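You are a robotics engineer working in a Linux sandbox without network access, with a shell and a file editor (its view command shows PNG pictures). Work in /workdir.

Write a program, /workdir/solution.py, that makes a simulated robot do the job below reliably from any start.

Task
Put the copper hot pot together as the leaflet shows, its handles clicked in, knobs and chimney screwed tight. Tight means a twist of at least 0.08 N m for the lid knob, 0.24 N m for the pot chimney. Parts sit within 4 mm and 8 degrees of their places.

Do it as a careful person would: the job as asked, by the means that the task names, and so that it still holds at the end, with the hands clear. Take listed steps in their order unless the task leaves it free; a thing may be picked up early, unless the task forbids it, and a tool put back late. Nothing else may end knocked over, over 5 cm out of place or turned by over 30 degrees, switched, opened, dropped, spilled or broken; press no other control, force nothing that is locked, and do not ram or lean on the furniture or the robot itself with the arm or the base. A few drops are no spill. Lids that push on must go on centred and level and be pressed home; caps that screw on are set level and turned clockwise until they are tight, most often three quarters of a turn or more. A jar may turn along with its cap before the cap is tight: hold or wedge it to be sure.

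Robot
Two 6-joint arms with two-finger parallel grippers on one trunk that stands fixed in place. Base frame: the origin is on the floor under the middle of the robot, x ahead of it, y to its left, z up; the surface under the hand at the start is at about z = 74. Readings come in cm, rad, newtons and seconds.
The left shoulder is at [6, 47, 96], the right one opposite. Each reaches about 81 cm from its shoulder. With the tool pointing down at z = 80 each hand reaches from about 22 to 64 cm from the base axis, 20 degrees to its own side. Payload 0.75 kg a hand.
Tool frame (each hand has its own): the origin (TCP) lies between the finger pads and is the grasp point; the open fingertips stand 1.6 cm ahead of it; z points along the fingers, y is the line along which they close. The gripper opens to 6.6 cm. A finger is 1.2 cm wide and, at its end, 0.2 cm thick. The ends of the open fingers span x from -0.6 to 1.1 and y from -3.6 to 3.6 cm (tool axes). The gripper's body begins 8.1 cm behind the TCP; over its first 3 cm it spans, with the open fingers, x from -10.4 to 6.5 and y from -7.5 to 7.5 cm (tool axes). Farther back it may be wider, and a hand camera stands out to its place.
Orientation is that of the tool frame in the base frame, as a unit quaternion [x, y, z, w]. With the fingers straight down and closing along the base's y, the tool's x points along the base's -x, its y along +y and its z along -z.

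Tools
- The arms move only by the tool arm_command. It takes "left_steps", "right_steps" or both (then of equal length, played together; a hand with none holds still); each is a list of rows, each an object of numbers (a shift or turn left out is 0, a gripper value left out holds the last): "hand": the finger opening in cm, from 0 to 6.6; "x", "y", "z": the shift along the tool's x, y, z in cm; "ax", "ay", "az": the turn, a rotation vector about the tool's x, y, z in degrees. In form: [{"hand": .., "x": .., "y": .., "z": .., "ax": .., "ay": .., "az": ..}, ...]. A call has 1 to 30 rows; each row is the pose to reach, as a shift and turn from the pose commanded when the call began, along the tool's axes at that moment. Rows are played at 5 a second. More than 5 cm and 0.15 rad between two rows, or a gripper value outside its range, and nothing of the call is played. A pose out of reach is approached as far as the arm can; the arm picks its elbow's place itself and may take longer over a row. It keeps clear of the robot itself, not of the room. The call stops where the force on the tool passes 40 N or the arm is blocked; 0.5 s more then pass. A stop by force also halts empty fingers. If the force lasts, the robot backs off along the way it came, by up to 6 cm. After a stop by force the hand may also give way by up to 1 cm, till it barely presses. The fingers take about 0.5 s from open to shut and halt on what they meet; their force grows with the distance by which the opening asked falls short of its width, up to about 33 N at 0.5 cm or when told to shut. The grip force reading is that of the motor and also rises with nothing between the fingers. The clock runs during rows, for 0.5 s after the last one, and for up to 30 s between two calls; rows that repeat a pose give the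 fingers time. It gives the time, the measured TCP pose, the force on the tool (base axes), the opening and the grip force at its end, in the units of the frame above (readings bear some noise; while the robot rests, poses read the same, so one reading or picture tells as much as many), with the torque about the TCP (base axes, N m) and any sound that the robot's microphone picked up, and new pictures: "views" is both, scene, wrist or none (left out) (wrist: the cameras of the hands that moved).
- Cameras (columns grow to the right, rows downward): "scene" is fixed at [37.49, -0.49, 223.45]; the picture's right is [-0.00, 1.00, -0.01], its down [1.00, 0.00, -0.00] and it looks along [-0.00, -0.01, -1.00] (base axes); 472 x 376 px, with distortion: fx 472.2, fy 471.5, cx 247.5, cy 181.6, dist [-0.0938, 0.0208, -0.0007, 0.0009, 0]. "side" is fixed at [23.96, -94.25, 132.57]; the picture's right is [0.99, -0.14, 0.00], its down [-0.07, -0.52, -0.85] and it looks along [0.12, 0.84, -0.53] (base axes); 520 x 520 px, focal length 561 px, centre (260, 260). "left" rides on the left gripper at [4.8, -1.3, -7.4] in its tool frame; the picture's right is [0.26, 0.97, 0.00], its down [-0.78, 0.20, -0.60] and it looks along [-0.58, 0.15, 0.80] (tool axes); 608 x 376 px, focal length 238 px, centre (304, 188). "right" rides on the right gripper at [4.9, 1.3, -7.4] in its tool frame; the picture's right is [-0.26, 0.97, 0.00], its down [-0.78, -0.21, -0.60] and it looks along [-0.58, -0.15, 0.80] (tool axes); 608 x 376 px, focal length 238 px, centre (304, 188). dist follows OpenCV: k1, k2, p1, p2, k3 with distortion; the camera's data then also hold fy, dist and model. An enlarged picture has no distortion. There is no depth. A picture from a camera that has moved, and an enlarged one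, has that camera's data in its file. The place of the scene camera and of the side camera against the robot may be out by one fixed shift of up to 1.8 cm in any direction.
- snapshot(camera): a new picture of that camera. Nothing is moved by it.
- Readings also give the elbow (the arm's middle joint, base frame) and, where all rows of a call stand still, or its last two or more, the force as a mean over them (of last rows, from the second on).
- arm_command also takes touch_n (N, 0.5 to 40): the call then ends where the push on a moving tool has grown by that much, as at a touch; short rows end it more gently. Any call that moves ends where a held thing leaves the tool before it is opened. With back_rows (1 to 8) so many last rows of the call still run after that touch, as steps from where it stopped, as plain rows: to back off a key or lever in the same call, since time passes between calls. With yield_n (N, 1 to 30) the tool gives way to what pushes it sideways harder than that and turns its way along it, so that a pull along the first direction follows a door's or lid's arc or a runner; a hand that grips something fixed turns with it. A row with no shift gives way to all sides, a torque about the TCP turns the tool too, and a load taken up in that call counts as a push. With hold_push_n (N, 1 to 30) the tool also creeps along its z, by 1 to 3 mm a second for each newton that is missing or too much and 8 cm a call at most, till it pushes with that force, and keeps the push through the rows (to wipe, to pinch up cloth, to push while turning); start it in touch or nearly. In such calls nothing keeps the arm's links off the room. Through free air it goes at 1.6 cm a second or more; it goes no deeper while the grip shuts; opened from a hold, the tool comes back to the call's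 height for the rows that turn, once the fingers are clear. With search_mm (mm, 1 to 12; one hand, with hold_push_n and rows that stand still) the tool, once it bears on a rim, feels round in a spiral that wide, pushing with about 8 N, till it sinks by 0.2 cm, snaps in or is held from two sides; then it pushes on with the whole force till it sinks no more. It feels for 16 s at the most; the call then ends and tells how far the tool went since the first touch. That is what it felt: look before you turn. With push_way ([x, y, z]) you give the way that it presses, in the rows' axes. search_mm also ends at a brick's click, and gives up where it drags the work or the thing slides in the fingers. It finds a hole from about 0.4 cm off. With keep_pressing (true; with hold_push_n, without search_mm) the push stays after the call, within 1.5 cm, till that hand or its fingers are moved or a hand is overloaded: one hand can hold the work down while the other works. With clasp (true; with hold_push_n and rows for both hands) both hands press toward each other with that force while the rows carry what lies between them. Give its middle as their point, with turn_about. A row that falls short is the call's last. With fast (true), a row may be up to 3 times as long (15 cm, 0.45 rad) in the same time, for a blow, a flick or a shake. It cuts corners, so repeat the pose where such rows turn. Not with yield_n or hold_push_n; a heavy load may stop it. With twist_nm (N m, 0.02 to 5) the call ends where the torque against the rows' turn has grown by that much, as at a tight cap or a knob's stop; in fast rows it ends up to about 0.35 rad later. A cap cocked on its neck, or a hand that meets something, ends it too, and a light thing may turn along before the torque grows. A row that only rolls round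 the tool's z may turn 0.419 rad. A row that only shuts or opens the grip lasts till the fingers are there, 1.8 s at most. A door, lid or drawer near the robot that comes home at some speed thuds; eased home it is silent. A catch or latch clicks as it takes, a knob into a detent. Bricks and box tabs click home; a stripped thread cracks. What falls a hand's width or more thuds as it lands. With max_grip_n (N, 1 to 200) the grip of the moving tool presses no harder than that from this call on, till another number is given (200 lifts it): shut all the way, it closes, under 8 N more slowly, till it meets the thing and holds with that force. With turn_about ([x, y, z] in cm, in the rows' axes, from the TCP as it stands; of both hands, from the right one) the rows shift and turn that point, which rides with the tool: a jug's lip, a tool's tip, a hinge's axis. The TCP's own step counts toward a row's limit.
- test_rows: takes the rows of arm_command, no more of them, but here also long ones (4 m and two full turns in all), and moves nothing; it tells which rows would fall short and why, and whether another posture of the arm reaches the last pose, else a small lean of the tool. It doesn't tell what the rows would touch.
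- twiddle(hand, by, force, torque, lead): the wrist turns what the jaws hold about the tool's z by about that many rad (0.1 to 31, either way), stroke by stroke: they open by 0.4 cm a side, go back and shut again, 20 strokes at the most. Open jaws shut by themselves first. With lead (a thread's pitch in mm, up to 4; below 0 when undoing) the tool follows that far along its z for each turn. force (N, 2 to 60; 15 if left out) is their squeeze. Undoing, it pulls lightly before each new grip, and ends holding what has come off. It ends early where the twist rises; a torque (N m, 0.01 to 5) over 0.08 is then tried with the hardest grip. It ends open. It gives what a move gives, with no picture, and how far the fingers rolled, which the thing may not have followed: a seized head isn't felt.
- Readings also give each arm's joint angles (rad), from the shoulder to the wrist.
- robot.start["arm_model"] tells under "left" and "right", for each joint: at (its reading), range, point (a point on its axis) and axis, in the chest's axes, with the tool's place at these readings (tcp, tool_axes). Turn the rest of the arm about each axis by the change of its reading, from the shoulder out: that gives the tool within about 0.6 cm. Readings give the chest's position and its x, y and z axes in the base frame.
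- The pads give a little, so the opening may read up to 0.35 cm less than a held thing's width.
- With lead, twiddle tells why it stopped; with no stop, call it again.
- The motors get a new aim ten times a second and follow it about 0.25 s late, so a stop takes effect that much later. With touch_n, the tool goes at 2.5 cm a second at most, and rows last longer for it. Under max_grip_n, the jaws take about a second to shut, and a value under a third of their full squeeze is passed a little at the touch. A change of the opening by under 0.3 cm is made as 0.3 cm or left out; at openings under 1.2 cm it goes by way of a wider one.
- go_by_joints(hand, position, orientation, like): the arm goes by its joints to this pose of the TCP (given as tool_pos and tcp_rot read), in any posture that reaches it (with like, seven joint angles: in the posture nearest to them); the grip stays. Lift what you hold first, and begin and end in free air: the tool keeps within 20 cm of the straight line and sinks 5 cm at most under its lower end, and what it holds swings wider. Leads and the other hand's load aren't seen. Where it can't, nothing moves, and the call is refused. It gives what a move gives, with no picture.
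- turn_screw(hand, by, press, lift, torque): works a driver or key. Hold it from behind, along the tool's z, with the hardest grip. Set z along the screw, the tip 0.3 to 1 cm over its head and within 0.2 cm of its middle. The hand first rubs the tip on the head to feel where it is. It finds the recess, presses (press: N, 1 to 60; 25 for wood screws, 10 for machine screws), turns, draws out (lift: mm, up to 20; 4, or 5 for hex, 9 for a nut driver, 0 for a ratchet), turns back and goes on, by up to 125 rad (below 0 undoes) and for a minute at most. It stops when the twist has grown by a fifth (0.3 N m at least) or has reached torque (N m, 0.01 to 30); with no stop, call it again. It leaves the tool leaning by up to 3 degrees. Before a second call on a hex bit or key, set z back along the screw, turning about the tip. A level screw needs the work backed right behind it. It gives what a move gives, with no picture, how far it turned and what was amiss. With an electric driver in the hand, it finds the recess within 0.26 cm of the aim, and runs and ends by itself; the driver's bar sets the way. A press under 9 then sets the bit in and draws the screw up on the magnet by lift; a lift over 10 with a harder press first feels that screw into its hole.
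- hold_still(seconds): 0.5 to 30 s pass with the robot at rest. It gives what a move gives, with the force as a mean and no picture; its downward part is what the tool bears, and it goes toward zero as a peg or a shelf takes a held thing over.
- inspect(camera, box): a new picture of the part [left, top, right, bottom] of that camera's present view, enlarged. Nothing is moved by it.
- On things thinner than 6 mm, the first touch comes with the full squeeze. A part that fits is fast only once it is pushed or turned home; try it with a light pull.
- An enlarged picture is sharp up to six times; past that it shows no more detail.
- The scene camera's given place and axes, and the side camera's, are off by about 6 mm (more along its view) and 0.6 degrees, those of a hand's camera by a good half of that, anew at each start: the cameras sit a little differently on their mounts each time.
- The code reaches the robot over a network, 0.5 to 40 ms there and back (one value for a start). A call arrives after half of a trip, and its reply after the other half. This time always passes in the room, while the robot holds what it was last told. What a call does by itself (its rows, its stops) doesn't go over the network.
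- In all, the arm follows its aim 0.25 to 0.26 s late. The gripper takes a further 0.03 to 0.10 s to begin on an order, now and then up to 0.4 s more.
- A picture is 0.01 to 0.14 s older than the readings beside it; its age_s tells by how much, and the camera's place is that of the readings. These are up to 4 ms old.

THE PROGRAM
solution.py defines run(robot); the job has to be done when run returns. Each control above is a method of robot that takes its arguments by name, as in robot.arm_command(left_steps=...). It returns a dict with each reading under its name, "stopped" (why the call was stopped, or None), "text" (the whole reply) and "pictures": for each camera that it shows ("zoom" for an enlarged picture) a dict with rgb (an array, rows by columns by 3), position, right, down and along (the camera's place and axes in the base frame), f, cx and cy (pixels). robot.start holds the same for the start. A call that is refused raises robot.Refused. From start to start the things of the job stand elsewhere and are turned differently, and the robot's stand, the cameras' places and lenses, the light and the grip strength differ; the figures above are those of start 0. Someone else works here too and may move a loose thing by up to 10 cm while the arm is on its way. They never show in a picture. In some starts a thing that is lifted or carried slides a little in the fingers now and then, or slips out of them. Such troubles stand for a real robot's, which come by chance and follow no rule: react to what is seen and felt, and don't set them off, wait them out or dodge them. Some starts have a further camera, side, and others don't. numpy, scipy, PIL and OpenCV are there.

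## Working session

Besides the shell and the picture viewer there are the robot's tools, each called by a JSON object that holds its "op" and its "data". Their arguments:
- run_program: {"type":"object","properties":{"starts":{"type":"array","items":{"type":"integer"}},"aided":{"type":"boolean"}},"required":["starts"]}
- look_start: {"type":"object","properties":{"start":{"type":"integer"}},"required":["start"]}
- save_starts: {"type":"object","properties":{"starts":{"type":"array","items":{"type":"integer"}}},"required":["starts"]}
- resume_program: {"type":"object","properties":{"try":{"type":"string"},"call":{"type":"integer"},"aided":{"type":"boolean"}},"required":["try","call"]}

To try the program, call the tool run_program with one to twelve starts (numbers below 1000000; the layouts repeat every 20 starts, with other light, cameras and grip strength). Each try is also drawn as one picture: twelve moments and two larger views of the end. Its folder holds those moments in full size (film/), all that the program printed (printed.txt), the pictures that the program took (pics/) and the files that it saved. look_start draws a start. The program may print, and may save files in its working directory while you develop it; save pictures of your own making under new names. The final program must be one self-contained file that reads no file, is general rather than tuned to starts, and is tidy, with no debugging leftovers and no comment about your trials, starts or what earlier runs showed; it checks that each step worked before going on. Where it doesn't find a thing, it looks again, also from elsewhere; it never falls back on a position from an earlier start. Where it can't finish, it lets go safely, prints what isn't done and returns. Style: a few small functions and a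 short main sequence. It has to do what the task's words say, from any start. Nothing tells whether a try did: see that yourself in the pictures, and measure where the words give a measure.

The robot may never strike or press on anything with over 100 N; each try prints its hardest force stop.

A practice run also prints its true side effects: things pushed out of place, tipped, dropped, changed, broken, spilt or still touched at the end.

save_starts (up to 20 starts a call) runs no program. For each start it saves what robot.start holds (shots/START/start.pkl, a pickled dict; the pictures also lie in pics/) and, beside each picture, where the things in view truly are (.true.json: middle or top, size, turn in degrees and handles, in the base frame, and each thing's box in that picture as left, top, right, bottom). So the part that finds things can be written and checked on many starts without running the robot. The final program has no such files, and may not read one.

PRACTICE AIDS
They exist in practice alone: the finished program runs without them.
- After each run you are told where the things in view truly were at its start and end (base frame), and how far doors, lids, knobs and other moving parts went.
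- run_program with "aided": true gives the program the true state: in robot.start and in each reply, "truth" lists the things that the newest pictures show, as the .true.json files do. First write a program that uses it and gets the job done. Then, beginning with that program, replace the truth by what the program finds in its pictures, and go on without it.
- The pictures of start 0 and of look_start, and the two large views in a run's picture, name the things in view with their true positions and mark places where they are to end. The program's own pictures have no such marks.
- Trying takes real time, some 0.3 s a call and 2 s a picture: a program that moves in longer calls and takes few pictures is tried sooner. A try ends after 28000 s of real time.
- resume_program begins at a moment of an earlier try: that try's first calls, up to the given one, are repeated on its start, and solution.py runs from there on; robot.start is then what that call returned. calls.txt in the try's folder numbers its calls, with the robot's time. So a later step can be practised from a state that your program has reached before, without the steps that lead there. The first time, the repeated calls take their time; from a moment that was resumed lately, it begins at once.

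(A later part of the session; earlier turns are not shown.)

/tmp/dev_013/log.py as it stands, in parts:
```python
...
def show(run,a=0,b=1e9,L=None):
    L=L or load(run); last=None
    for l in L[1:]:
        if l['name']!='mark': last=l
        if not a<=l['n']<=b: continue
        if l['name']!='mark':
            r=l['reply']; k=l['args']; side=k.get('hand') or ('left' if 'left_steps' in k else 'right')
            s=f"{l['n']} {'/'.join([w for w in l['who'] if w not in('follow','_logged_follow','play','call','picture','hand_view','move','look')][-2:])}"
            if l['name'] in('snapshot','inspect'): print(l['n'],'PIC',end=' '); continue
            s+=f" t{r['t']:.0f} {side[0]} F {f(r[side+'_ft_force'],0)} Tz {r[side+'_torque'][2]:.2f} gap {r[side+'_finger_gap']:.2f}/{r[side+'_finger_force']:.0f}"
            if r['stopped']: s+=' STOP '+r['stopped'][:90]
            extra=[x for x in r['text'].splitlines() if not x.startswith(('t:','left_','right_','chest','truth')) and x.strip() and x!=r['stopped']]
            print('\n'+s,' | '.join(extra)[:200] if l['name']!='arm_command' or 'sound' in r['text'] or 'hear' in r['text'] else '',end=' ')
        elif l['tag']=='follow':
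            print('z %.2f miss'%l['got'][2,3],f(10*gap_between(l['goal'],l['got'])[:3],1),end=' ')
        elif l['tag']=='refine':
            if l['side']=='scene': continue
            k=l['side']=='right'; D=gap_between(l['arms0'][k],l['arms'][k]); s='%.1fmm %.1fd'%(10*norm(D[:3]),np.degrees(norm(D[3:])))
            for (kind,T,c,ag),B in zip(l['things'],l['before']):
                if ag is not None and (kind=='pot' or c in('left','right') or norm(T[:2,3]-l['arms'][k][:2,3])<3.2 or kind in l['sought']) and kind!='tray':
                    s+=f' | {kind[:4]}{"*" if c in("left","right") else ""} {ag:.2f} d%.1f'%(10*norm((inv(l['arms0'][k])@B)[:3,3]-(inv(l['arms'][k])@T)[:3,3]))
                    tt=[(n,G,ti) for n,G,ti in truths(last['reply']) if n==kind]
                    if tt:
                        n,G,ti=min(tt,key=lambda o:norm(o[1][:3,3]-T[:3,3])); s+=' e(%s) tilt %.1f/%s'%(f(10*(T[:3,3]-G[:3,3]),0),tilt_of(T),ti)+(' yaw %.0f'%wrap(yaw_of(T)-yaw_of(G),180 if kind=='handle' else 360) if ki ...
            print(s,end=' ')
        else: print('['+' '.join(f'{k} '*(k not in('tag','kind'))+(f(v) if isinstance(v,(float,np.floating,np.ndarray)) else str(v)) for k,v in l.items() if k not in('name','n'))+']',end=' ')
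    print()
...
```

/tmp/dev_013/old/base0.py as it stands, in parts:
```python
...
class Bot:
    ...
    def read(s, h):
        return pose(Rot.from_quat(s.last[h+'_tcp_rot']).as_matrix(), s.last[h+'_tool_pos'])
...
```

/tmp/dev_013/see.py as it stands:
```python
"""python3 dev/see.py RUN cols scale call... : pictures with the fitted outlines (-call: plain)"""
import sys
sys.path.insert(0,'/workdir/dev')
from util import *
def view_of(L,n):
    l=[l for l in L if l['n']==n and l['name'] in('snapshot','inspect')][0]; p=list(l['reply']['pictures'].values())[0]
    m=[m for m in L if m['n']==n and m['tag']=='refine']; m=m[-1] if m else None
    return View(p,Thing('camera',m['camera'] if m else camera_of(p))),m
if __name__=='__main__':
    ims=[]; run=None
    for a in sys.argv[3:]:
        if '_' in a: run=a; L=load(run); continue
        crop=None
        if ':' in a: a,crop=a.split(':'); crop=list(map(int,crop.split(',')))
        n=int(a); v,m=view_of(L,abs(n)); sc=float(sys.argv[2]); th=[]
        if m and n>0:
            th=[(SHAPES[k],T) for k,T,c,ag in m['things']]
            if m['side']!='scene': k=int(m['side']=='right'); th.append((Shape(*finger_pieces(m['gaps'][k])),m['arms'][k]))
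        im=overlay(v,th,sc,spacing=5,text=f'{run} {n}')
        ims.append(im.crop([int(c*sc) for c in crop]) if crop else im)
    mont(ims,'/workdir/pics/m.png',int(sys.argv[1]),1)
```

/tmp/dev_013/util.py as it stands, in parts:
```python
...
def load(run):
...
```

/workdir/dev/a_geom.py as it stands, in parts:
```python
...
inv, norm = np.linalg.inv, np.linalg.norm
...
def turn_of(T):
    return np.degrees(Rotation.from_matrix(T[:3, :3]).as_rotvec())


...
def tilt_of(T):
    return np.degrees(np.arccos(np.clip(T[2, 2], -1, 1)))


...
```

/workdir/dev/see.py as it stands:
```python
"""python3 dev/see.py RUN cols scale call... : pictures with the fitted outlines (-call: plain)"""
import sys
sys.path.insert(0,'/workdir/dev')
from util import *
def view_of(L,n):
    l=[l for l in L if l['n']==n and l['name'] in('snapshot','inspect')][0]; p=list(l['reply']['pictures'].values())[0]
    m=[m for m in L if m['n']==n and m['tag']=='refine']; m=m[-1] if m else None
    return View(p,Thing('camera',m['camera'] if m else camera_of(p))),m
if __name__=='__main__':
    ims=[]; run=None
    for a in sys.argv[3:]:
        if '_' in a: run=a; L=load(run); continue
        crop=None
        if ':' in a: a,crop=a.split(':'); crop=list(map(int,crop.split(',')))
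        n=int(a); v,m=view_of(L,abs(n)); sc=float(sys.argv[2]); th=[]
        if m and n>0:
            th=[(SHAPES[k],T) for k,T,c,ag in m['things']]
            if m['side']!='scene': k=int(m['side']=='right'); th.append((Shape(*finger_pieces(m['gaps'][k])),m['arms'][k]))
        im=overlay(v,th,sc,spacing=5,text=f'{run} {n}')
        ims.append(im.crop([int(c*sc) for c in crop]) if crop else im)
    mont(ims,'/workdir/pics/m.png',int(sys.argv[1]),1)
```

{"op": "run_program", "data": {"starts": [1,4,12,19], "aided": true}}

```text
start 1: the program ran to its end; ended at 99 s after 48 calls; force stops 0; side effects: none; picture: runs/014_start1/film.png
truly, at the start (base frame, cm): copper hot pot middle [49.5, -8.0, 81.2], turned -90.0 degrees; ash pan middle [32.9, 17.7, 76.0], turned 178.0 degrees; fire grate middle [39.9, -28.4, 78.5], turned -105.0 degrees; charcoal stick middle [37.6, -37.1, 78.1], turned -105.0 degrees; broth divider middle [32.5, -48.3, 76.9], turned -105.0 degrees; broth divider middle [36.4, -49.3, 76.9], turned -105.0 degrees; broth divider middle [40.3, -50.4, 76.9], turned -105.0 degrees; broth divider middle [44.1, -51.4, 76.9], turned -105.0 degrees; half lid middle [42.9, 18.2, 75.9], turned -92.0 degrees; half lid middle [55.7, 17.7, 75.9], turned -92.0 degrees; draught pipe middle [60.4, -34.9, 76.9], turned -105.0 degrees; damper cap middle [54.9, -43.8, 76.1], turned -105.0 degrees; loop handle middle [48.2, 35.0, 77.3], turned -92.0 degrees; loop handle middle [57.2, 34.6, 77.3], turned -92.0 degrees; lid knob middle [33.2, 35.7, 75.7], turned -92.0 degrees; lid knob middle [39.2, 35.4, 75.7], turned -92.0 degrees
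truly, at the end (base frame, cm): copper hot pot middle [37.9, -7.4, 81.2], turned -156.0 degrees; ash pan middle [32.9, 17.7, 76.0], turned 178.0 degrees; fire grate middle [39.9, -28.4, 78.5], turned -105.0 degrees; charcoal stick middle [37.6, -37.1, 78.1], turned -105.0 degrees; broth divider middle [32.5, -48.3, 76.9], turned -105.0 degrees; broth divider middle [36.4, -49.3, 76.9], turned -105.0 degrees; broth divider middle [40.3, -50.4, 76.9], turned -105.0 degrees; broth divider middle [44.1, -51.4, 76.9], turned -105.0 degrees; half lid middle [42.9, 18.2, 75.9], turned -92.0 degrees; half lid middle [55.7, 17.7, 75.9], turned -92.0 degrees; draught pipe middle [60.4, -34.9, 76.9], turned -105.0 degrees; damper cap middle [54.9, -43.8, 76.1], turned -105.0 degrees; loop handle middle [48.2, 35.0, 77.3], turned -92.0 degrees; loop handle middle [57.2, 34.6, 77.3], turned -92.0 degrees; lid knob middle [33.2, 35.7, 75.7], turned -92.0 degrees; lid knob middle [39.2, 35.4, 75.7], turned -92.0 degrees
trouble: the right arm stopped: stopped in row 5 (right hand): the held thing left the tool; the commanded pose is now the measured one
trouble: the fingers do not get round the pot
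Traceback (most recent call last):
  File "solution.py", line 1460, in run
    _run(Spy(robot))
    ~~~~^^^^^^^^^^^^
  File "solution.py", line 1378, in run
    persist(world, install, min((t for t in world.all(kind) if not t.placed), key=lambda t: t.pose[0, 3]))
    ~~~~~~~^^^^^^^^^^^^^^^^^^^^^^^^^^^^^^^^^^^^^^^^^^^^^^^^^^^^^^^^^^^^^^^^^^^^^^^^^^^^^^^^^^^^^^^^^^^^^^^
  File "solution.py", line 1353, in persist
    raise Mishap("it was tried several times")
<run_path>.Mishap: it was tried several times

start 4: the program ran to its end; ended at 430 s after 307 calls; force stops 2, the hardest at 40 N; side effects: hotpot divider2 is still touched; picture: runs/014_start4/film.png
truly, at the start (base frame, cm): copper hot pot middle [44.5, -3.0, 81.2], turned -90.0 degrees; ash pan middle [27.1, 22.7, 76.0], turned -13.0 degrees; fire grate middle [34.3, -26.3, 78.5], turned -94.0 degrees; charcoal stick middle [33.7, -35.3, 78.1], turned -94.0 degrees; broth divider middle [30.9, -47.2, 76.9], turned -94.0 degrees; broth divider middle [34.8, -47.5, 76.9], turned -94.0 degrees; broth divider middle [38.8, -47.8, 76.9], turned -94.0 degrees; broth divider middle [42.8, -48.0, 76.9], turned -94.0 degrees; half lid middle [37.1, 23.5, 75.9], turned -92.0 degrees; half lid middle [49.9, 23.0, 75.9], turned -92.0 degrees; draught pipe middle [55.6, -28.7, 76.9], turned -94.0 degrees; damper cap middle [52.0, -38.5, 76.1], turned -94.0 degrees; loop handle middle [42.4, 40.3, 77.3], turned -92.0 degrees; loop handle middle [51.4, 40.0, 77.3], turned -92.0 degrees; lid knob middle [27.4, 41.0, 75.7], turned -92.0 degrees; lid knob middle [33.4, 40.7, 75.7], turned -92.0 degrees
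truly, at the end (base frame, cm): copper hot pot middle [30.7, -4.4, 81.2], turned -173.0 degrees; ash pan middle [30.1, 0.0, 76.2], turned -173.0 degrees; fire grate middle [30.8, -4.4, 86.6], turned -95.0 degrees; charcoal stick middle [30.8, -4.5, 86.7], turned -94.0 degrees; broth divider middle [26.7, -9.5, 82.5], turned -128.0 degrees; broth divider middle [35.8, -8.4, 82.5], turned -38.0 degrees; broth divider middle [29.7, -2.3, 95.7], turned 71.0 degrees; broth divider middle [42.8, -48.0, 76.9], turned -94.0 degrees; half lid middle [37.1, 23.5, 75.9], turned -92.0 degrees; half lid middle [49.9, 23.0, 75.9], turned -92.0 degrees; draught pipe middle [55.6, -28.7, 76.9], turned -94.0 degrees; damper cap middle [52.0, -38.5, 76.1], turned -94.0 degrees; loop handle middle [42.4, 40.3, 77.3], turned -92.0 degrees; loop handle middle [51.4, 40.0, 77.3], turned -92.0 degrees; lid knob middle [27.4, 41.0, 75.7], turned -92.0 degrees; lid knob middle [33.4, 40.7, 75.7], turned -92.0 degrees
trouble: the right arm stopped: stopped in row 14 (right hand): the force on the tool passed its limit at 40 N (the readings are from after the stop); the commanded pose is now the measured one
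trouble: the right arm stopped: stopped in row 7 (right hand): the force on the tool passed its limit at 40 N (the readings are from after the stop); the commanded pose is now the measured one
Traceback (most recent call last):
  File "solution.py", line 1460, in run
    _run(Spy(robot))
    ~~~~^^^^^^^^^^^^
  File "solution.py", line 1378, in run
    persist(world, install, min((t for t in world.all(kind) if not t.placed), key=lambda t: t.pose[0, 3]))
    ~~~~~~~^^^^^^^^^^^^^^^^^^^^^^^^^^^^^^^^^^^^^^^^^^^^^^^^^^^^^^^^^^^^^^^^^^^^^^^^^^^^^^^^^^^^^^^^^^^^^^^
  File "solution.py", line 1353, in persist
    raise Mishap("it was tried several times")
<run_path>.Mishap: it was tried several times

start 12: the program ran to its end; ended at 218 s after 149 calls; force stops 0; side effects: hotpot ash is still touched; picture: runs/014_start12/film.png
truly, at the start (base frame, cm): copper hot pot middle [44.5, -3.0, 81.2], turned -90.0 degrees; ash pan middle [27.5, 21.5, 76.0], turned 180.0 degrees; fire grate middle [33.8, -23.0, 78.5], turned -102.0 degrees; charcoal stick middle [32.0, -31.8, 78.1], turned -102.0 degrees; broth divider middle [27.5, -43.3, 76.9], turned -102.0 degrees; broth divider middle [31.4, -44.1, 76.9], turned -102.0 degrees; broth divider middle [35.4, -44.9, 76.9], turned -102.0 degrees; broth divider middle [39.3, -45.7, 76.9], turned -102.0 degrees; half lid middle [37.5, 22.5, 75.9], turned -90.0 degrees; half lid middle [50.3, 22.5, 75.9], turned -90.0 degrees; draught pipe middle [54.6, -28.3, 76.9], turned -102.0 degrees; damper cap middle [49.7, -37.5, 76.1], turned -102.0 degrees; loop handle middle [42.0, 39.5, 77.3], turned -90.0 degrees; loop handle middle [51.0, 39.5, 77.3], turned -90.0 degrees; lid knob middle [27.0, 39.5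, 75.7], turned -90.0 degrees; lid knob middle [33.0, 39.5, 75.7], turned -90.0 degrees
truly, at the end (base frame, cm): copper hot pot middle [30.7, -4.4, 81.2], turned -174.0 degrees; ash pan middle [12.5, -2.9, 85.0], turned -67.0 degrees; fire grate middle [33.8, -23.0, 78.5], turned -102.0 degrees; charcoal stick middle [32.0, -31.8, 78.1], turned -102.0 degrees; broth divider middle [27.5, -43.3, 76.9], turned -102.0 degrees; broth divider middle [31.4, -44.1, 76.9], turned -102.0 degrees; broth divider middle [35.4, -44.9, 76.9], turned -102.0 degrees; broth divider middle [39.3, -45.7, 76.9], turned -102.0 degrees; half lid middle [37.4, 22.5, 75.9], turned -90.0 degrees; half lid middle [50.2, 22.5, 75.9], turned -90.0 degrees; draught pipe middle [54.6, -28.3, 76.9], turned -102.0 degrees; damper cap middle [49.7, -37.5, 76.1], turned -102.0 degrees; loop handle middle [42.1, 39.5, 77.3], turned -90.0 degrees; loop handle middle [51.1, 39.5, 77.3], turned -90.0 degrees; lid knob middle [27.0, 39.5, 75.7], turned -90.0 degrees; lid knob middle [33.0, 39.5, 75.7], turned -90.0 degrees
trouble: the pan does not go in
trouble: the pan is not where it should be
Traceback (most recent call last):
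  File "solution.py", line 1460, in run
    _run(Spy(robot))
    ~~~~^^^^^^^^^^^^
  File "solution.py", line 1378, in run
    persist(world, install, min((t for t in world.all(kind) if not t.placed), key=lambda t: t.pose[0, 3]))
    ~~~~~~~^^^^^^^^^^^^^^^^^^^^^^^^^^^^^^^^^^^^^^^^^^^^^^^^^^^^^^^^^^^^^^^^^^^^^^^^^^^^^^^^^^^^^^^^^^^^^^^
  File "solution.py", line 1353, in persist
    raise Mishap("it was tried several times")
<run_path>.Mishap: it was tried several times

start 19: the program ran to its end; ended at 108 s after 50 calls; force stops 0; side effects: none; picture: runs/014_start19/film.png
truly, at the start (base frame, cm): copper hot pot middle [44.4, 1.4, 81.2], turned -3.0 degrees; ash pan middle [31.5, 26.0, 76.0], turned -178.0 degrees; fire grate middle [33.5, -20.1, 78.5], turned -91.0 degrees; charcoal stick middle [33.4, -29.1, 78.1], turned -91.0 degrees; broth divider middle [31.2, -41.2, 76.9], turned -91.0 degrees; broth divider middle [35.2, -41.2, 76.9], turned -91.0 degrees; broth divider middle [39.2, -41.3, 76.9], turned -91.0 degrees; broth divider middle [43.2, -41.4, 76.9], turned -91.0 degrees; half lid middle [41.4, 27.3, 75.9], turned -88.0 degrees; half lid middle [54.2, 27.7, 75.9], turned -88.0 degrees; draught pipe middle [55.0, -21.4, 76.9], turned -91.0 degrees; damper cap middle [51.9, -31.4, 76.1], turned -91.0 degrees; loop handle middle [45.4, 44.4, 77.3], turned -88.0 degrees; loop handle middle [54.4, 44.8, 77.3], turned -88.0 degrees; lid knob middle [30.4, 43.9, 75.7], turned -88.0 degrees; lid knob middle [36.4, 44.1, 75.7], turned -88.0 degrees
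truly, at the end (base frame, cm): copper hot pot middle [34.0, -0.7, 81.2], turned 85.0 degrees; ash pan middle [31.5, 26.0, 76.0], turned -178.0 degrees; fire grate middle [33.5, -20.1, 78.5], turned -91.0 degrees; charcoal stick middle [33.4, -29.1, 78.1], turned -91.0 degrees; broth divider middle [31.2, -41.2, 76.9], turned -91.0 degrees; broth divider middle [35.2, -41.2, 76.9], turned -91.0 degrees; broth divider middle [39.2, -41.3, 76.9], turned -91.0 degrees; broth divider middle [43.2, -41.4, 76.9], turned -91.0 degrees; half lid middle [41.4, 27.3, 75.9], turned -88.0 degrees; half lid middle [54.2, 27.7, 75.9], turned -88.0 degrees; draught pipe middle [55.0, -21.4, 76.9], turned -91.0 degrees; damper cap middle [51.9, -31.4, 76.1], turned -91.0 degrees; loop handle middle [45.4, 44.4, 77.3], turned -88.0 degrees; loop handle middle [54.4, 44.8, 77.3], turned -88.0 degrees; lid knob middle [30.4, 43.9, 75.7], turned -88.0 degrees; lid knob middle [36.4, 44.1, 75.7], turned -88.0 degrees
trouble: the right arm stopped: stopped in row 4 (right hand): the held thing left the tool; the commanded pose is now the measured one
trouble: the fingers do not get round the pot
Traceback (most recent call last):
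  File "solution.py", line 1460, in run
    _run(Spy(robot))
    ~~~~^^^^^^^^^^^^
  File "solution.py", line 1378, in run
    persist(world, install, min((t for t in world.all(kind) if not t.placed), key=lambda t: t.pose[0, 3]))
    ~~~~~~~^^^^^^^^^^^^^^^^^^^^^^^^^^^^^^^^^^^^^^^^^^^^^^^^^^^^^^^^^^^^^^^^^^^^^^^^^^^^^^^^^^^^^^^^^^^^^^^
  File "solution.py", line 1353, in persist
    raise Mishap("it was tried several times")
<run_path>.Mishap: it was tried several times
```

```bash
cd /workdir; sed -i "s/s=f\"{l\['n'\]} {'\/'.join/s=f\"{l['n']} {'\/'.join/" dev/log.py; python3 - <<'E'
s=open('/workdir/dev/log.py').read()
s=s.replace("""        else: print('['""","""        elif l['tag']=='spot' and 'far' not in l: print('<%s %.2f>'%(l['kind'][:3],l['near']),end=' ')
        else: print('['""")
s=s.replace("if r['stopped']: s+=' STOP '+r['stopped'][:90]","if r['stopped']: s+=' STOP '+r['stopped'][:75]")
s=s.replace("if l['name']!='arm_command' or 'sound' in r['text'] or 'hear' in r['text'] else ''","if l['name'] not in('arm_command','go_by_joints','hold_still') or 'hear' in r['text'] else ''")
s=s.replace("if not x.startswith(('t:','left_','right_','chest','truth'))","if not x.startswith(('t:','left_','right_','chest','truth','left joints','right joints'))")
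open('/workdir/dev/log.py','w').write(s)
E
python3 dev/log.py 014_start1 26 48 | cut -c1-260; python3 dev/log.py 014_start19 30 42 | cut -c1-260
```

```text
26 take/grip t63 r F -9 -10 3 Tz 0.17 gap 5.98/33  
27 move_pot/slide_pot t66 r F 16 11 -5 Tz 0.09 gap 5.98/33  z 89.02 miss -1.6 0.6 -0.5 28 PIC [yaw score 0.33 by 1.00 second 0.09] [yaw score 0.26 by -1.25 second 0.22] 0.1mm 0.0d | pot* 0.56 d1.0 e(0 2 -1) tilt 0.4/0 yaw 1 
29 move_pot/slide_pot t69 r F 1 4 1 Tz -0.02 gap 0.00/26 STOP stopped in row 5 (right hand): the held thing left the tool; the commanded   z 89.20 miss -4.0 6.6 2.0 [MISHAP what the right arm stopped: stopped in row 5 (right hand): the held thing left the tool
30 back_off/let_go t70 r F -0 0 -7 Tz 0.08 gap 0.00/25  
31 let_go/grip t71 r F 4 8 -3 Tz -0.01 gap 6.61/0  
32 back_off/let_go t73 r F 0 -2 -8 Tz 0.10 gap 6.61/0  z 94.28 miss 0.6 1.9 11.5 
33 let_go/grip t74 r F -1 -1 -7 Tz 0.09 gap 6.61/0  
34 park/travel t78 r F 4 10 5 Tz 0.01 gap 6.61/0  z 105.49 miss 1.5 -0.0 4.9 
35 park/travel t80 r F -0 -1 0 Tz 0.01 gap 6.61/0  z 105.46 miss 1.6 -1.2 4.6 36 PIC [again pot score 0.61 by -3.73 2.41 yaw -160.03] 37 PIC [again pan score 0.79 by -0.06 -0.06 yaw 0.54] 
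38 take/travel t88 r F -13 -15 -4 Tz 0.04 gap 6.61/0  z 94.18 miss 0.6 1.0 11.8 
39 take/travel t89 r F -2 -4 3 Tz 0.01 gap 6.61/0  z 94.16 miss 0.5 1.2 11.6 40 PIC <pot 0.62> 1.1mm 0.2d | pot 0.61 d1.7 e(-1 1 -0) tilt 0.0/0 yaw 9 
41 take/reach t91 r F 3 3 5 Tz 0.00 gap 6.61/0  z 92.52 miss 1.0 1.9 11.5 
42 take/reach t92 r F -5 -7 1 Tz -0.01 gap 6.61/0  z 92.38 miss 0.3 1.0 10.0 43 PIC <pot 0.62> 0.1mm 0.0d | pot 0.61 d0.1 e(-1 1 -0) tilt 0.1/0 yaw 9 
44 take/reach t93 r F -4 -5 1 Tz -0.04 gap 6.61/0  z 92.26 miss 0.5 0.8 8.8 
45 take/reach t94 r F 3 4 5 Tz -0.04 gap 6.61/0  z 92.24 miss 1.2 1.6 8.7 
46 take/reach t96 r F 3 3 6 Tz -0.01 gap 6.61/0  z 90.19 miss 1.7 2.0 12.2 
47 take/reach t98 r F 2 4 5 Tz -0.03 gap 6.61/0  z 90.10 miss 2.5 2.0 11.3 
48 take/reach t99 r F -2 -3 3 Tz 0.02 gap 6.61/0  z 90.08 miss 1.1 1.2 11.0 [MISHAP what the fingers do not get round the pot] 
30 PIC [yaw score 0.30 by -9.00 second 0.27] [yaw score 0.29 by 1.25 second 0.20] 0.1mm 0.1d | pot* 0.68 d4.4 e(4 -2 0) tilt 0.4/0 yaw 90 
31 move_pot/slide_pot t76 r F 0 -0 -1 Tz -0.17 gap 0.00/22 STOP stopped in row 4 (right hand): the held thing left the tool; the commanded   z 88.96 miss 14.2 -9.7 0.6 [MISHAP what the right arm stopped: stopped in row 4 (right hand): the held thing left the t
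32 back_off/let_go t77 r F -3 -2 -6 Tz -0.09 gap 0.00/22  
33 let_go/grip t78 r F 11 10 -2 Tz 0.14 gap 6.59/0  
34 back_off/let_go t80 r F -16 -12 -4 Tz -0.11 gap 6.59/0  z 93.34 miss 0.3 -0.5 6.3 
35 let_go/grip t81 r F -15 -11 -5 Tz -0.14 gap 6.59/0  
36 park/travel t84 r F 3 8 4 Tz 0.03 gap 6.59/0  z 105.71 miss -1.0 -0.1 7.1 
37 park/travel t85 r F -1 0 5 Tz -0.02 gap 6.59/0  z 105.58 miss -0.9 -0.9 5.8 38 PIC [again pot score 0.71 by 2.54 -1.53 yaw -99.50] 39 PIC [again pan score 0.79 by -0.00 -0.12 yaw 0.10] 
40 take/travel t96 r F -11 -13 -4 Tz -0.02 gap 6.59/0  z 94.26 miss 1.5 -0.3 13.2 
41 take/travel t97 r F 4 4 4 Tz 0.09 gap 6.59/0  z 94.11 miss 0.2 1.3 11.7 42 PIC <pot 0.75> 0.7mm 0.3d | pot 0.75 d0.2 e(3 0 0) tilt 0.0/0 yaw -179 
```

```bash
cd /workdir; python3 dev/log.py 014_start19 17 31 | cut -c1-260; python3 dev/see.py 3 1 014_start19 26 30 -30 014_start1 24 28 -28; cat > /tmp/a.py <<'E'
import sys; sys.path.insert(0,'/workdir/dev')
from util import *
for run in('014_start19','014_start1','013_start19','013_start1'):
  L=load(run); last=None
  for l in L:
    if l['name']!='mark': last=l
    if l['tag']=='follow' and 'slide_pot' in last.get('who',[]) and 'let_go' not in last['who'] and l['n']<50:
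        print(run,l['n'],'move',(l['goal']-l['start'])[:3,3],'in tool',(inv(l['start'])@l['goal'])[:3,3],'turn',turn_of(l['goal']@inv(l['start'])),'pitch %.0f'%(180-tilt_of(l['start'])),'rows',len(list(last['args'].values())[0]))
E
python3 /tmp/a.py
```

```text
17 PIC <pot 0.62> 1.1mm 0.3d | pot 0.58 d2.2 e(3 1 -0) tilt 0.0/0 yaw -90 [door score -0.40] 
18 checkpoint t53 r F 0 0 -4 Tz -0.04 gap 6.61/0  [checkpoint label 0] 
19 park/travel t56 l F 3 -7 4 Tz 0.01 gap 6.61/0  z 105.08 miss -1.8 0.5 0.8 
20 take/travel t60 r F -6 -10 0 Tz -0.07 gap 6.61/0  z 92.90 miss 0.6 -1.2 -0.4 21 PIC <pot 0.68> 4.0mm 0.1d | pot 0.67 d4.7 e(3 0 -0) tilt 0.0/0 yaw 90 
22 take/reach t61 r F -7 -10 1 Tz -0.08 gap 6.61/0  z 91.09 miss 0.6 -0.7 -0.3 23 PIC <pot 0.68> 0.2mm 0.0d | pot 0.65 d0.3 e(3 0 -0) tilt 0.1/0 yaw 90 
24 take/reach t63 r F 0 0 -3 Tz -0.01 gap 6.61/0  z 91.11 miss -1.0 -0.3 -0.2 
25 take/reach t65 r F -10 -14 0 Tz -0.06 gap 6.61/0  z 88.95 miss 0.1 -0.4 -1.1 
26 take/grip t67 r F -5 -4 3 Tz 0.07 gap 6.17/29  
27 move_pot/slide_pot t69 r F -6 -4 0 Tz -0.07 gap 5.98/29  z 89.03 miss -11.2 8.3 0.6 28 PIC [yaw score 0.21 by -13.00 second 0.19] [yaw score 0.31 by -1.75 second 0.24] 0.1mm 0.1d | pot* 0.63 d4.8 e(2 -2 2) tilt 0.6/1 yaw 90 
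29 move_pot/slide_pot t73 r F -12 -11 -2 Tz -0.19 gap 5.89/29  z 88.92 miss -4.9 1.1 -0.6 30 PIC [yaw score 0.30 by -9.00 second 0.27] [yaw score 0.29 by 1.25 second 0.20] 0.1mm 0.1d | pot* 0.68 d4.4 e(4 -2 0) tilt 0.4/0 yaw 90 
31 move_pot/slide_pot t76 r F 0 -0 -1 Tz -0.17 gap 0.00/22 STOP stopped in row 4 (right hand): the held thing left the tool; the commanded   z 88.96 miss 14.2 -9.7 0.6 [MISHAP what the right arm stopped: stopped in row 4 (right hand): the held thing left the t
014_start19 27 move [-4.79 -1.41 -0.  ] in tool [ 4.22  0.93 -2.5 ] turn [ 0.   -0.   53.54] pitch 31 rows 10
014_start19 29 move [-2.44 -2.16  0.  ] in tool [ 2.1   2.14 -1.26] turn [-0.   -0.   57.81] pitch 31 rows 11
014_start19 31 move [ 0.78 -0.12 -0.  ] in tool [ 0.59 -0.39 -0.36] turn [ 0.   -0.    8.52] pitch 31 rows 4
014_start1 27 move [-10.28   0.99  -0.  ] in tool [ 6.27  8.01 -1.8 ] turn [  0.     0.   -56.23] pitch 16 rows 13
014_start1 29 move [-5.01  0.53  0.  ] in tool [ 4.82 -0.38 -1.41] turn [  0.    -0.   -28.82] pitch 16 rows 8
013_start19 25 move [-9.04 -3.73 -0.  ] in tool [ 6.85 -6.28 -3.04] turn [ -0.    -0.   -96.41] pitch 24 rows 16
013_start19 27 move [1.86 1.16 0.  ] in tool [ 1.69  1.18 -0.77] turn [-0.   -0.   -0.23] pitch 24 rows 5
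013_start19 42 move [-0.33 -0.18  0.  ] in tool [ 0.14  0.35 -0.02] turn [ -0.    -0.   -74.69] pitch 8 rows 13
013_start19 44 move [ 0.09 -0.17  0.  ] in tool [-0.02 -0.19  0.  ] turn [-0.  -0.  -4.2] pitch 8 rows 3
013_start1 26 move [-15.5    2.97   0.  ] in tool [ 8.42 13.13 -2.41] turn [ -0.     0.   -84.43] pitch 16 rows 18Traceback (most recent call last):
  File "/workdir/dev/see.py", line 15, in <module>
    n=int(a); v,m=view_of(L,abs(n)); sc=float(sys.argv[2]); th=[]
                  ~~~~~~~^^^^^^^^^^
  File "/workdir/dev/see.py", line 6, in view_of
    l=[l for l in L if l['n']==n and l['name'] in('snapshot','inspect')][0]; p=list(l['reply']['pictures'].values())[0]
      ~~~~~~~~~~~~~~~~~~~~~~~~~~~~~~~~~~~~~~~~~~~~~~~~~~~~~~~~~~~~~~~~~~^^^
IndexError: list index out of range
```

View /workdir/pics/m.png

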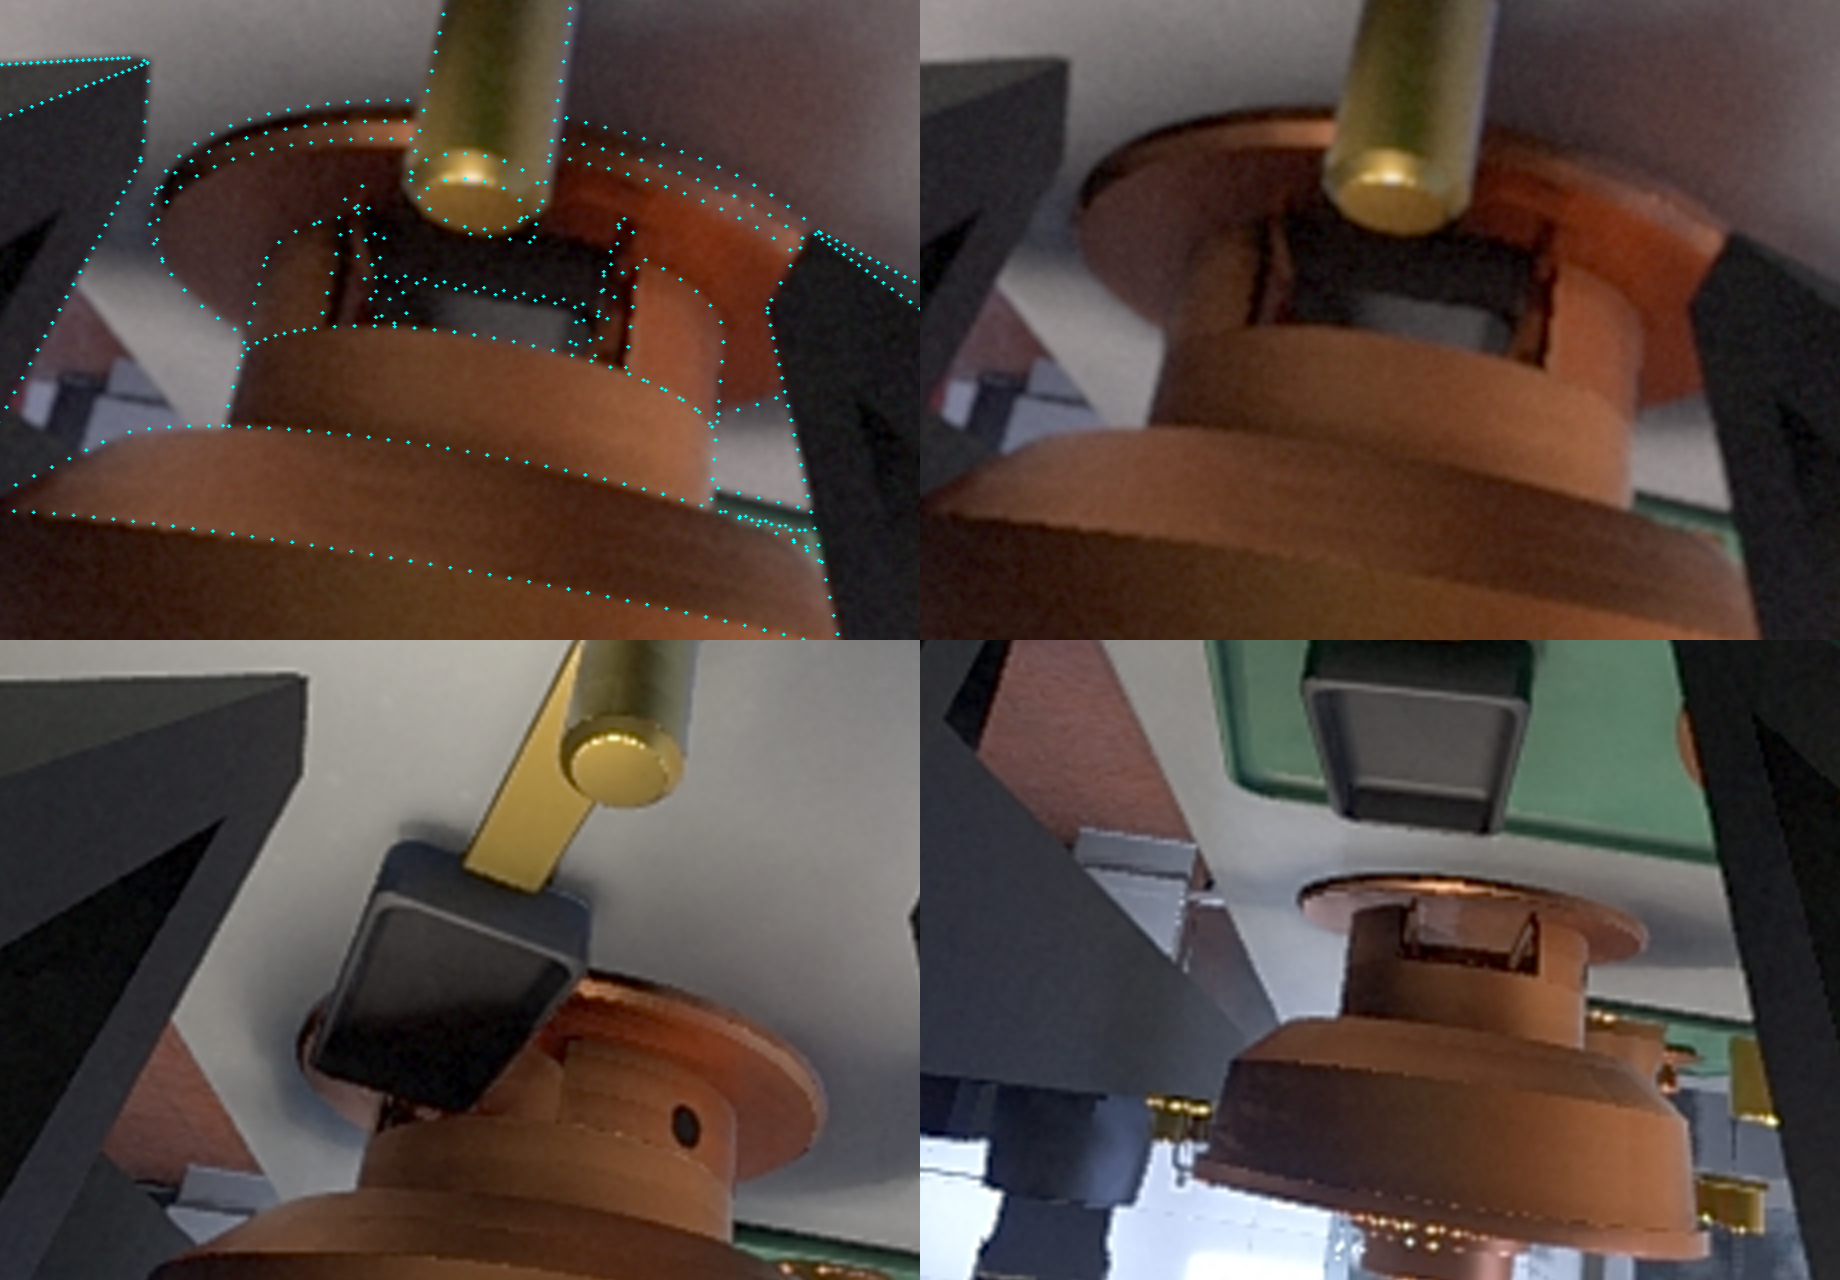

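```bash
cd /workdir; python3 dev/log.py 014_start12 48 85 | cut -c1-300; python3 dev/log.py 014_start4 283 307 | cut -c1-300
```

```text
48 PIC <pan 0.64> 0.5mm 0.1d | pot 0.42 d0.8 e(3 -0 -0) tilt 0.2/0 yaw -0 | pan 0.62 d0.4 e(4 1 0) tilt 0.0/0 yaw -1 
49 take/reach t93 l F -1 -2 -9 Tz 0.12 gap 3.40/0  z 79.44 miss -0.5 -1.5 -0.8 
50 take/reach t94 l F 6 -2 -8 Tz 0.15 gap 3.40/0  z 79.55 miss 0.0 -1.0 0.4 
51 take/reach t96 l F -4 3 5 Tz -0.17 gap 3.40/0  z 77.46 miss 1.7 -0.5 1.4 
52 take/reach t97 l F 3 0 5 Tz -0.11 gap 3.40/0  z 77.34 miss -0.7 -0.6 0.2 
53 take/grip t99 l F 2 1 9 Tz -0.16 gap 1.49/21  
54 fetch/lift t100 l F 1 -0 -10 Tz 0.13 gap 1.49/21  z 80.34 miss 0.6 -0.4 0.2 55 PIC <pan 0.52> 0.1mm 0.1d | pot 0.41 d0.2 e(3 -0 -1) tilt 0.2/0 yaw -0 | pan* 0.47 d0.5 e(3 1 1) tilt 0.4/0 yaw -1 [plan pan cost 2.08] 
56 slide_in/travel t103 l F 0 1 -8 Tz -0.09 gap 1.49/21  z 80.78 miss 0.6 -0.2 -0.7 57 PIC <pot 0.46> <pan 0.53> 0.4mm 0.0d | pot 0.40 d0.4 e(3 -1 -1) tilt 0.2/0 yaw -0 | pan* 0.46 d0.2 e(3 1 3) tilt 2.4/2 yaw -2 
58 slide_in/reach t107 l F -5 5 5 Tz -0.20 gap 1.49/21  z 78.86 miss 0.8 1.2 -1.3 
59 slide_in/reach t108 l F 7 -6 -9 Tz 0.09 gap 1.49/21  z 78.83 miss -0.3 1.0 -1.5 
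60 install/slide_in t110 l F -6 6 6 Tz -0.14 gap 1.49/21  z 78.36 miss 2.0 0.1 -0.3 61 PIC <pot 0.37> <pan 0.47> 0.6mm 0.1d | pot 0.34 d0.6 e(3 -1 -0) tilt 0.2/0 yaw -0 | pan* 0.45 d0.1 e(2 1 4) tilt 2.1/2 yaw -2 
62 line_up/reach t112 l F 5 -3 -5 Tz -0.08 gap 1.49/22  z 78.26 miss 0.8 0.0 -0.4 
63 line_up/reach t113 l F 6 -6 -7 Tz 0.02 gap 1.49/21  z 78.26 miss 0.6 0.2 -0.4 
64 line_up/reach t114 l F 7 -4 -6 Tz 0.07 gap 1.49/21  z 78.27 miss 0.5 0.3 -0.3 65 PIC 0.2mm 0.0d | pot 0.37 d0.2 e(3 -1 -1) tilt 0.2/0 yaw -0 | pan* 0.43 d0.0 e(2 1 2) tilt 2.5/2 yaw -2 
66 line_up/reach t116 l F 7 -4 -5 Tz -0.16 gap 1.49/21  z 78.29 miss 0.7 0.0 -0.1 
67 line_up/reach t117 l F -0 -1 -5 Tz 0.14 gap 1.49/21  z 78.28 miss -0.2 0.7 -0.3 68 PIC 0.1mm 0.0d | pot 0.39 d0.2 e(3 -1 -1) tilt 0.2/0 yaw -0 | pan* 0.44 d0.0 e(2 2 2) tilt 2.4/1 yaw -2 
69 <genexpr>/advances t119 l F -5 6 4 Tz -0.15 gap 1.49/21  z 77.98 miss -2.1 1.0 -1.3 [slid off 0.22 -9.02 0.30] 
70 <genexpr>/advances t120 l F -8 17 5 Tz 0.22 gap 1.51/21  z 77.81 miss -0.9 5.8 -3.0 [slid off 0.04 -8.73 0.04] 
71 install/slide_in t122 l F 7 -7 -7 Tz -0.14 gap 1.51/21  z 78.08 miss -1.4 0.9 -3.3 72 PIC <pot 0.37> [spot pan near 0.28 count 244 far 0.49 motion -0.04 0.17 0.64 5.55 -1.76 0.73] 0.1mm 0.0d | pot 0.37 d0.7 e(2 3 -0) tilt 0.2/0 yaw 1 | pan* 0.48 d0.9 e(3 -0 4) tilt 3.4/3 yaw -0 
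73 line_up/reach t124 l F -6 6 4 Tz 0.12 gap 1.51/21  z 78.35 miss 0.5 -1.3 -0.1 
74 line_up/reach t126 l F 7 -7 -8 Tz -0.02 gap 1.49/21  z 78.32 miss 0.2 -0.1 -0.5 
75 line_up/reach t127 l F 5 -3 -8 Tz 0.07 gap 1.49/21  z 78.32 miss -0.1 0.0 -0.4 76 PIC 0.1mm 0.0d | pot 0.40 d0.1 e(3 3 -0) tilt 0.2/0 yaw 1 | pan* 0.49 d0.2 e(4 1 2) tilt 2.3/2 yaw -0 
77 line_up/reach t128 l F 1 -2 -7 Tz 0.00 gap 1.49/22  z 78.42 miss 1.8 -1.2 0.5 
78 line_up/reach t129 l F 8 -6 -7 Tz 0.00 gap 1.49/21  z 78.32 miss 0.3 1.2 -0.5 79 PIC 0.1mm 0.0d | pot 0.36 d0.2 e(3 3 -0) tilt 0.2/0 yaw 1 | pan* 0.49 d0.1 e(4 1 3) tilt 2.4/2 yaw -0 
80 <genexpr>/advances t131 l F -5 14 8 Tz 0.13 gap 1.51/21  z 78.13 miss 0.7 4.2 -0.5 [slid off -0.12 -9.32 0.35] 
81 install/slide_in t132 l F 7 -6 -8 Tz -0.07 gap 1.51/21  z 78.35 miss -0.5 0.9 -1.3 82 PIC <pot 0.42> [spot pan near 0.39 count 272 far 0.51 motion 0.05 0.09 0.22 2.17 -0.29 -0.32] 0.1mm 0.0d | pot 0.34 d0.2 e(3 4 -1) tilt 0.2/0 yaw 1 | pan* 0.48 d0.8 e(4 -1 -0) tilt 0.8/0 yaw 0 
83 line_up/reach t136 l F -6 7 2 Tz 0.05 gap 1.51/21  z 78.39 miss 0.2 -0.5 -0.4 84 PIC 0.2mm 0.0d | pot 0.41 d0.3 e(3 4 -1) tilt 0.2/0 yaw 1 | pan* 0.46 d0.2 e(4 0 3) tilt 2.3/2 yaw -0 
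85 line_up/reach t137 l F 8 -6 -8 Tz -0.05 gap 1.51/21  z 78.39 miss -0.5 -0.4 -0.5 

283 lower_in/travel t388 r F 2 3 5 Tz -0.03 gap 0.13/33  z 92.82 miss 0.1 -0.1 0.0 284 PIC <pot 0.77> <div 0.57> 0.6mm 0.3d | pot 0.75 d1.1 e(3 -1 -1) tilt 0.1/0 yaw -0 | divi* 0.52 d0.1 e(3 -1 -2) tilt 0.5/1 yaw -0 
285 lower_in/reach t390 r F 1 2 4 Tz 0.01 gap 0.13/33  z 90.17 miss 0.0 -0.5 -0.4 286 PIC <div 0.52> 0.6mm 0.1d | pot 0.75 d0.6 e(3 -1 -1) tilt 0.1/0 yaw -0 | divi* 0.53 d0.0 e(3 -1 -3) tilt 0.5/0 yaw 0 
287 line_up/reach t392 r F 7 18 -0 Tz -0.04 gap 0.13/33  z 89.72 miss 1.2 0.3 0.6 
288 line_up/reach t393 r F 8 16 -0 Tz 0.05 gap 0.13/33  z 89.69 miss 0.4 0.5 0.3 
289 line_up/reach t394 r F 6 15 -1 Tz 0.09 gap 0.13/33  z 89.57 miss 0.3 -0.1 -0.9 290 PIC 0.3mm 0.0d | pot 0.79 d0.3 e(3 -1 -1) tilt 0.1/0 yaw -0 | divi* 0.54 d0.1 e(3 -1 -2) tilt 0.1/0 yaw -0 
291 <genexpr>/sinks t396 r F 2 4 4 Tz 0.02 gap 0.13/33  z 88.72 miss -0.3 -0.4 1.1 
292 <genexpr>/sinks t397 r F 1 3 4 Tz 0.01 gap 0.13/33  z 87.00 miss -0.3 -0.3 -0.1 
293 <genexpr>/sinks t399 r F -1 -2 3 Tz 0.02 gap 0.13/33  z 85.43 miss 0.3 -0.4 0.3 
294 <genexpr>/sinks t400 r F 2 2 9 Tz 0.06 gap 0.13/34  z 84.75 miss 0.6 -0.2 2.0 295 PIC [spot divider near 0.50 count 37 far 0.70 motion -4.89 0.01 -1.42 -0.55 81.52 13.06] 0.7mm 0.1d | pot 0.72 d0.8 e(3 -1 -1) tilt 0.1/0 yaw -0 [peck down True height 1.17 off -4.84 0.04 -1.49] 
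296 install/lower_in t404 r F 0 -0 -7 Tz 0.00 gap 0.13/33  z 91.27 miss -0.2 0.7 0.5 
297 line_up/reach t407 r F -1 0 1 Tz -0.15 gap 0.13/33 STOP stopped in row 14 (right hand): the force on the tool passed its limit at 4  z 94.84 miss 5.0 3.0 43.2 [MISHAP what the right arm stopped: stopped in row 14 (right hand): the force on the tool passed its limit at 40 N (the readings are from
298 park/travel t409 r F -0 2 -7 Tz -0.29 gap 0.13/33  z 99.54 miss -0.9 -0.2 9.0 
299 park/travel t414 r F 3 9 5 Tz -0.03 gap 0.13/33  z 105.20 miss -1.3 -0.8 2.0 300 PIC [again pot score 0.62 by 0.17 -0.09 yaw 179.68] [plan divider cost 384.20 225.88] 
301 lower_in/travel t423 r F 12 10 -4 Tz 0.30 gap 0.13/33  z 99.45 miss -1.0 -1.2 6.9 
302 lower_in/travel t425 r F -8 -11 7 Tz 0.07 gap 0.13/33  z 94.77 miss 0.9 0.1 10.0 303 PIC <pot 0.90> <div 0.79> 0.4mm 0.3d | pot 0.88 d1.5 e(2 -1 -0) tilt 0.0/0 yaw 0 | divi* 0.08 d2.3 e(-22 19 -25) tilt 3.7/80 yaw 44 
304 lower_in/reach t427 r F 8 2 22 Tz -0.06 gap 0.13/33  z 94.34 miss 5.9 3.0 28.2 
305 lower_in/reach t428 r F 7 1 22 Tz -0.08 gap 0.13/33  z 94.31 miss 5.7 3.2 27.9 306 PIC [spot divider near 0.38 count 28 far 0.83 motion 0.02 -0.41 1.20 -1.22 20.39 -2.49] 0.2mm 0.1d | pot 0.92 d0.3 e(3 -1 -0) tilt 0.1/0 yaw 0 | divi* 0.36 d3.4 e(-20 25 -12) tilt 16.3/78 yaw 30 
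307 line_up/reach t430 r F 1 -1 10 Tz -0.28 gap 0.13/34 STOP stopped in row 7 (right hand): the force on the tool passed its limit at 40  z 95.86 miss 6.7 5.8 77.5 [MISHAP what the right arm stopped: stopped in row 7 (right hand): the force on the tool passed its limit at 40 N (the readings are from
```

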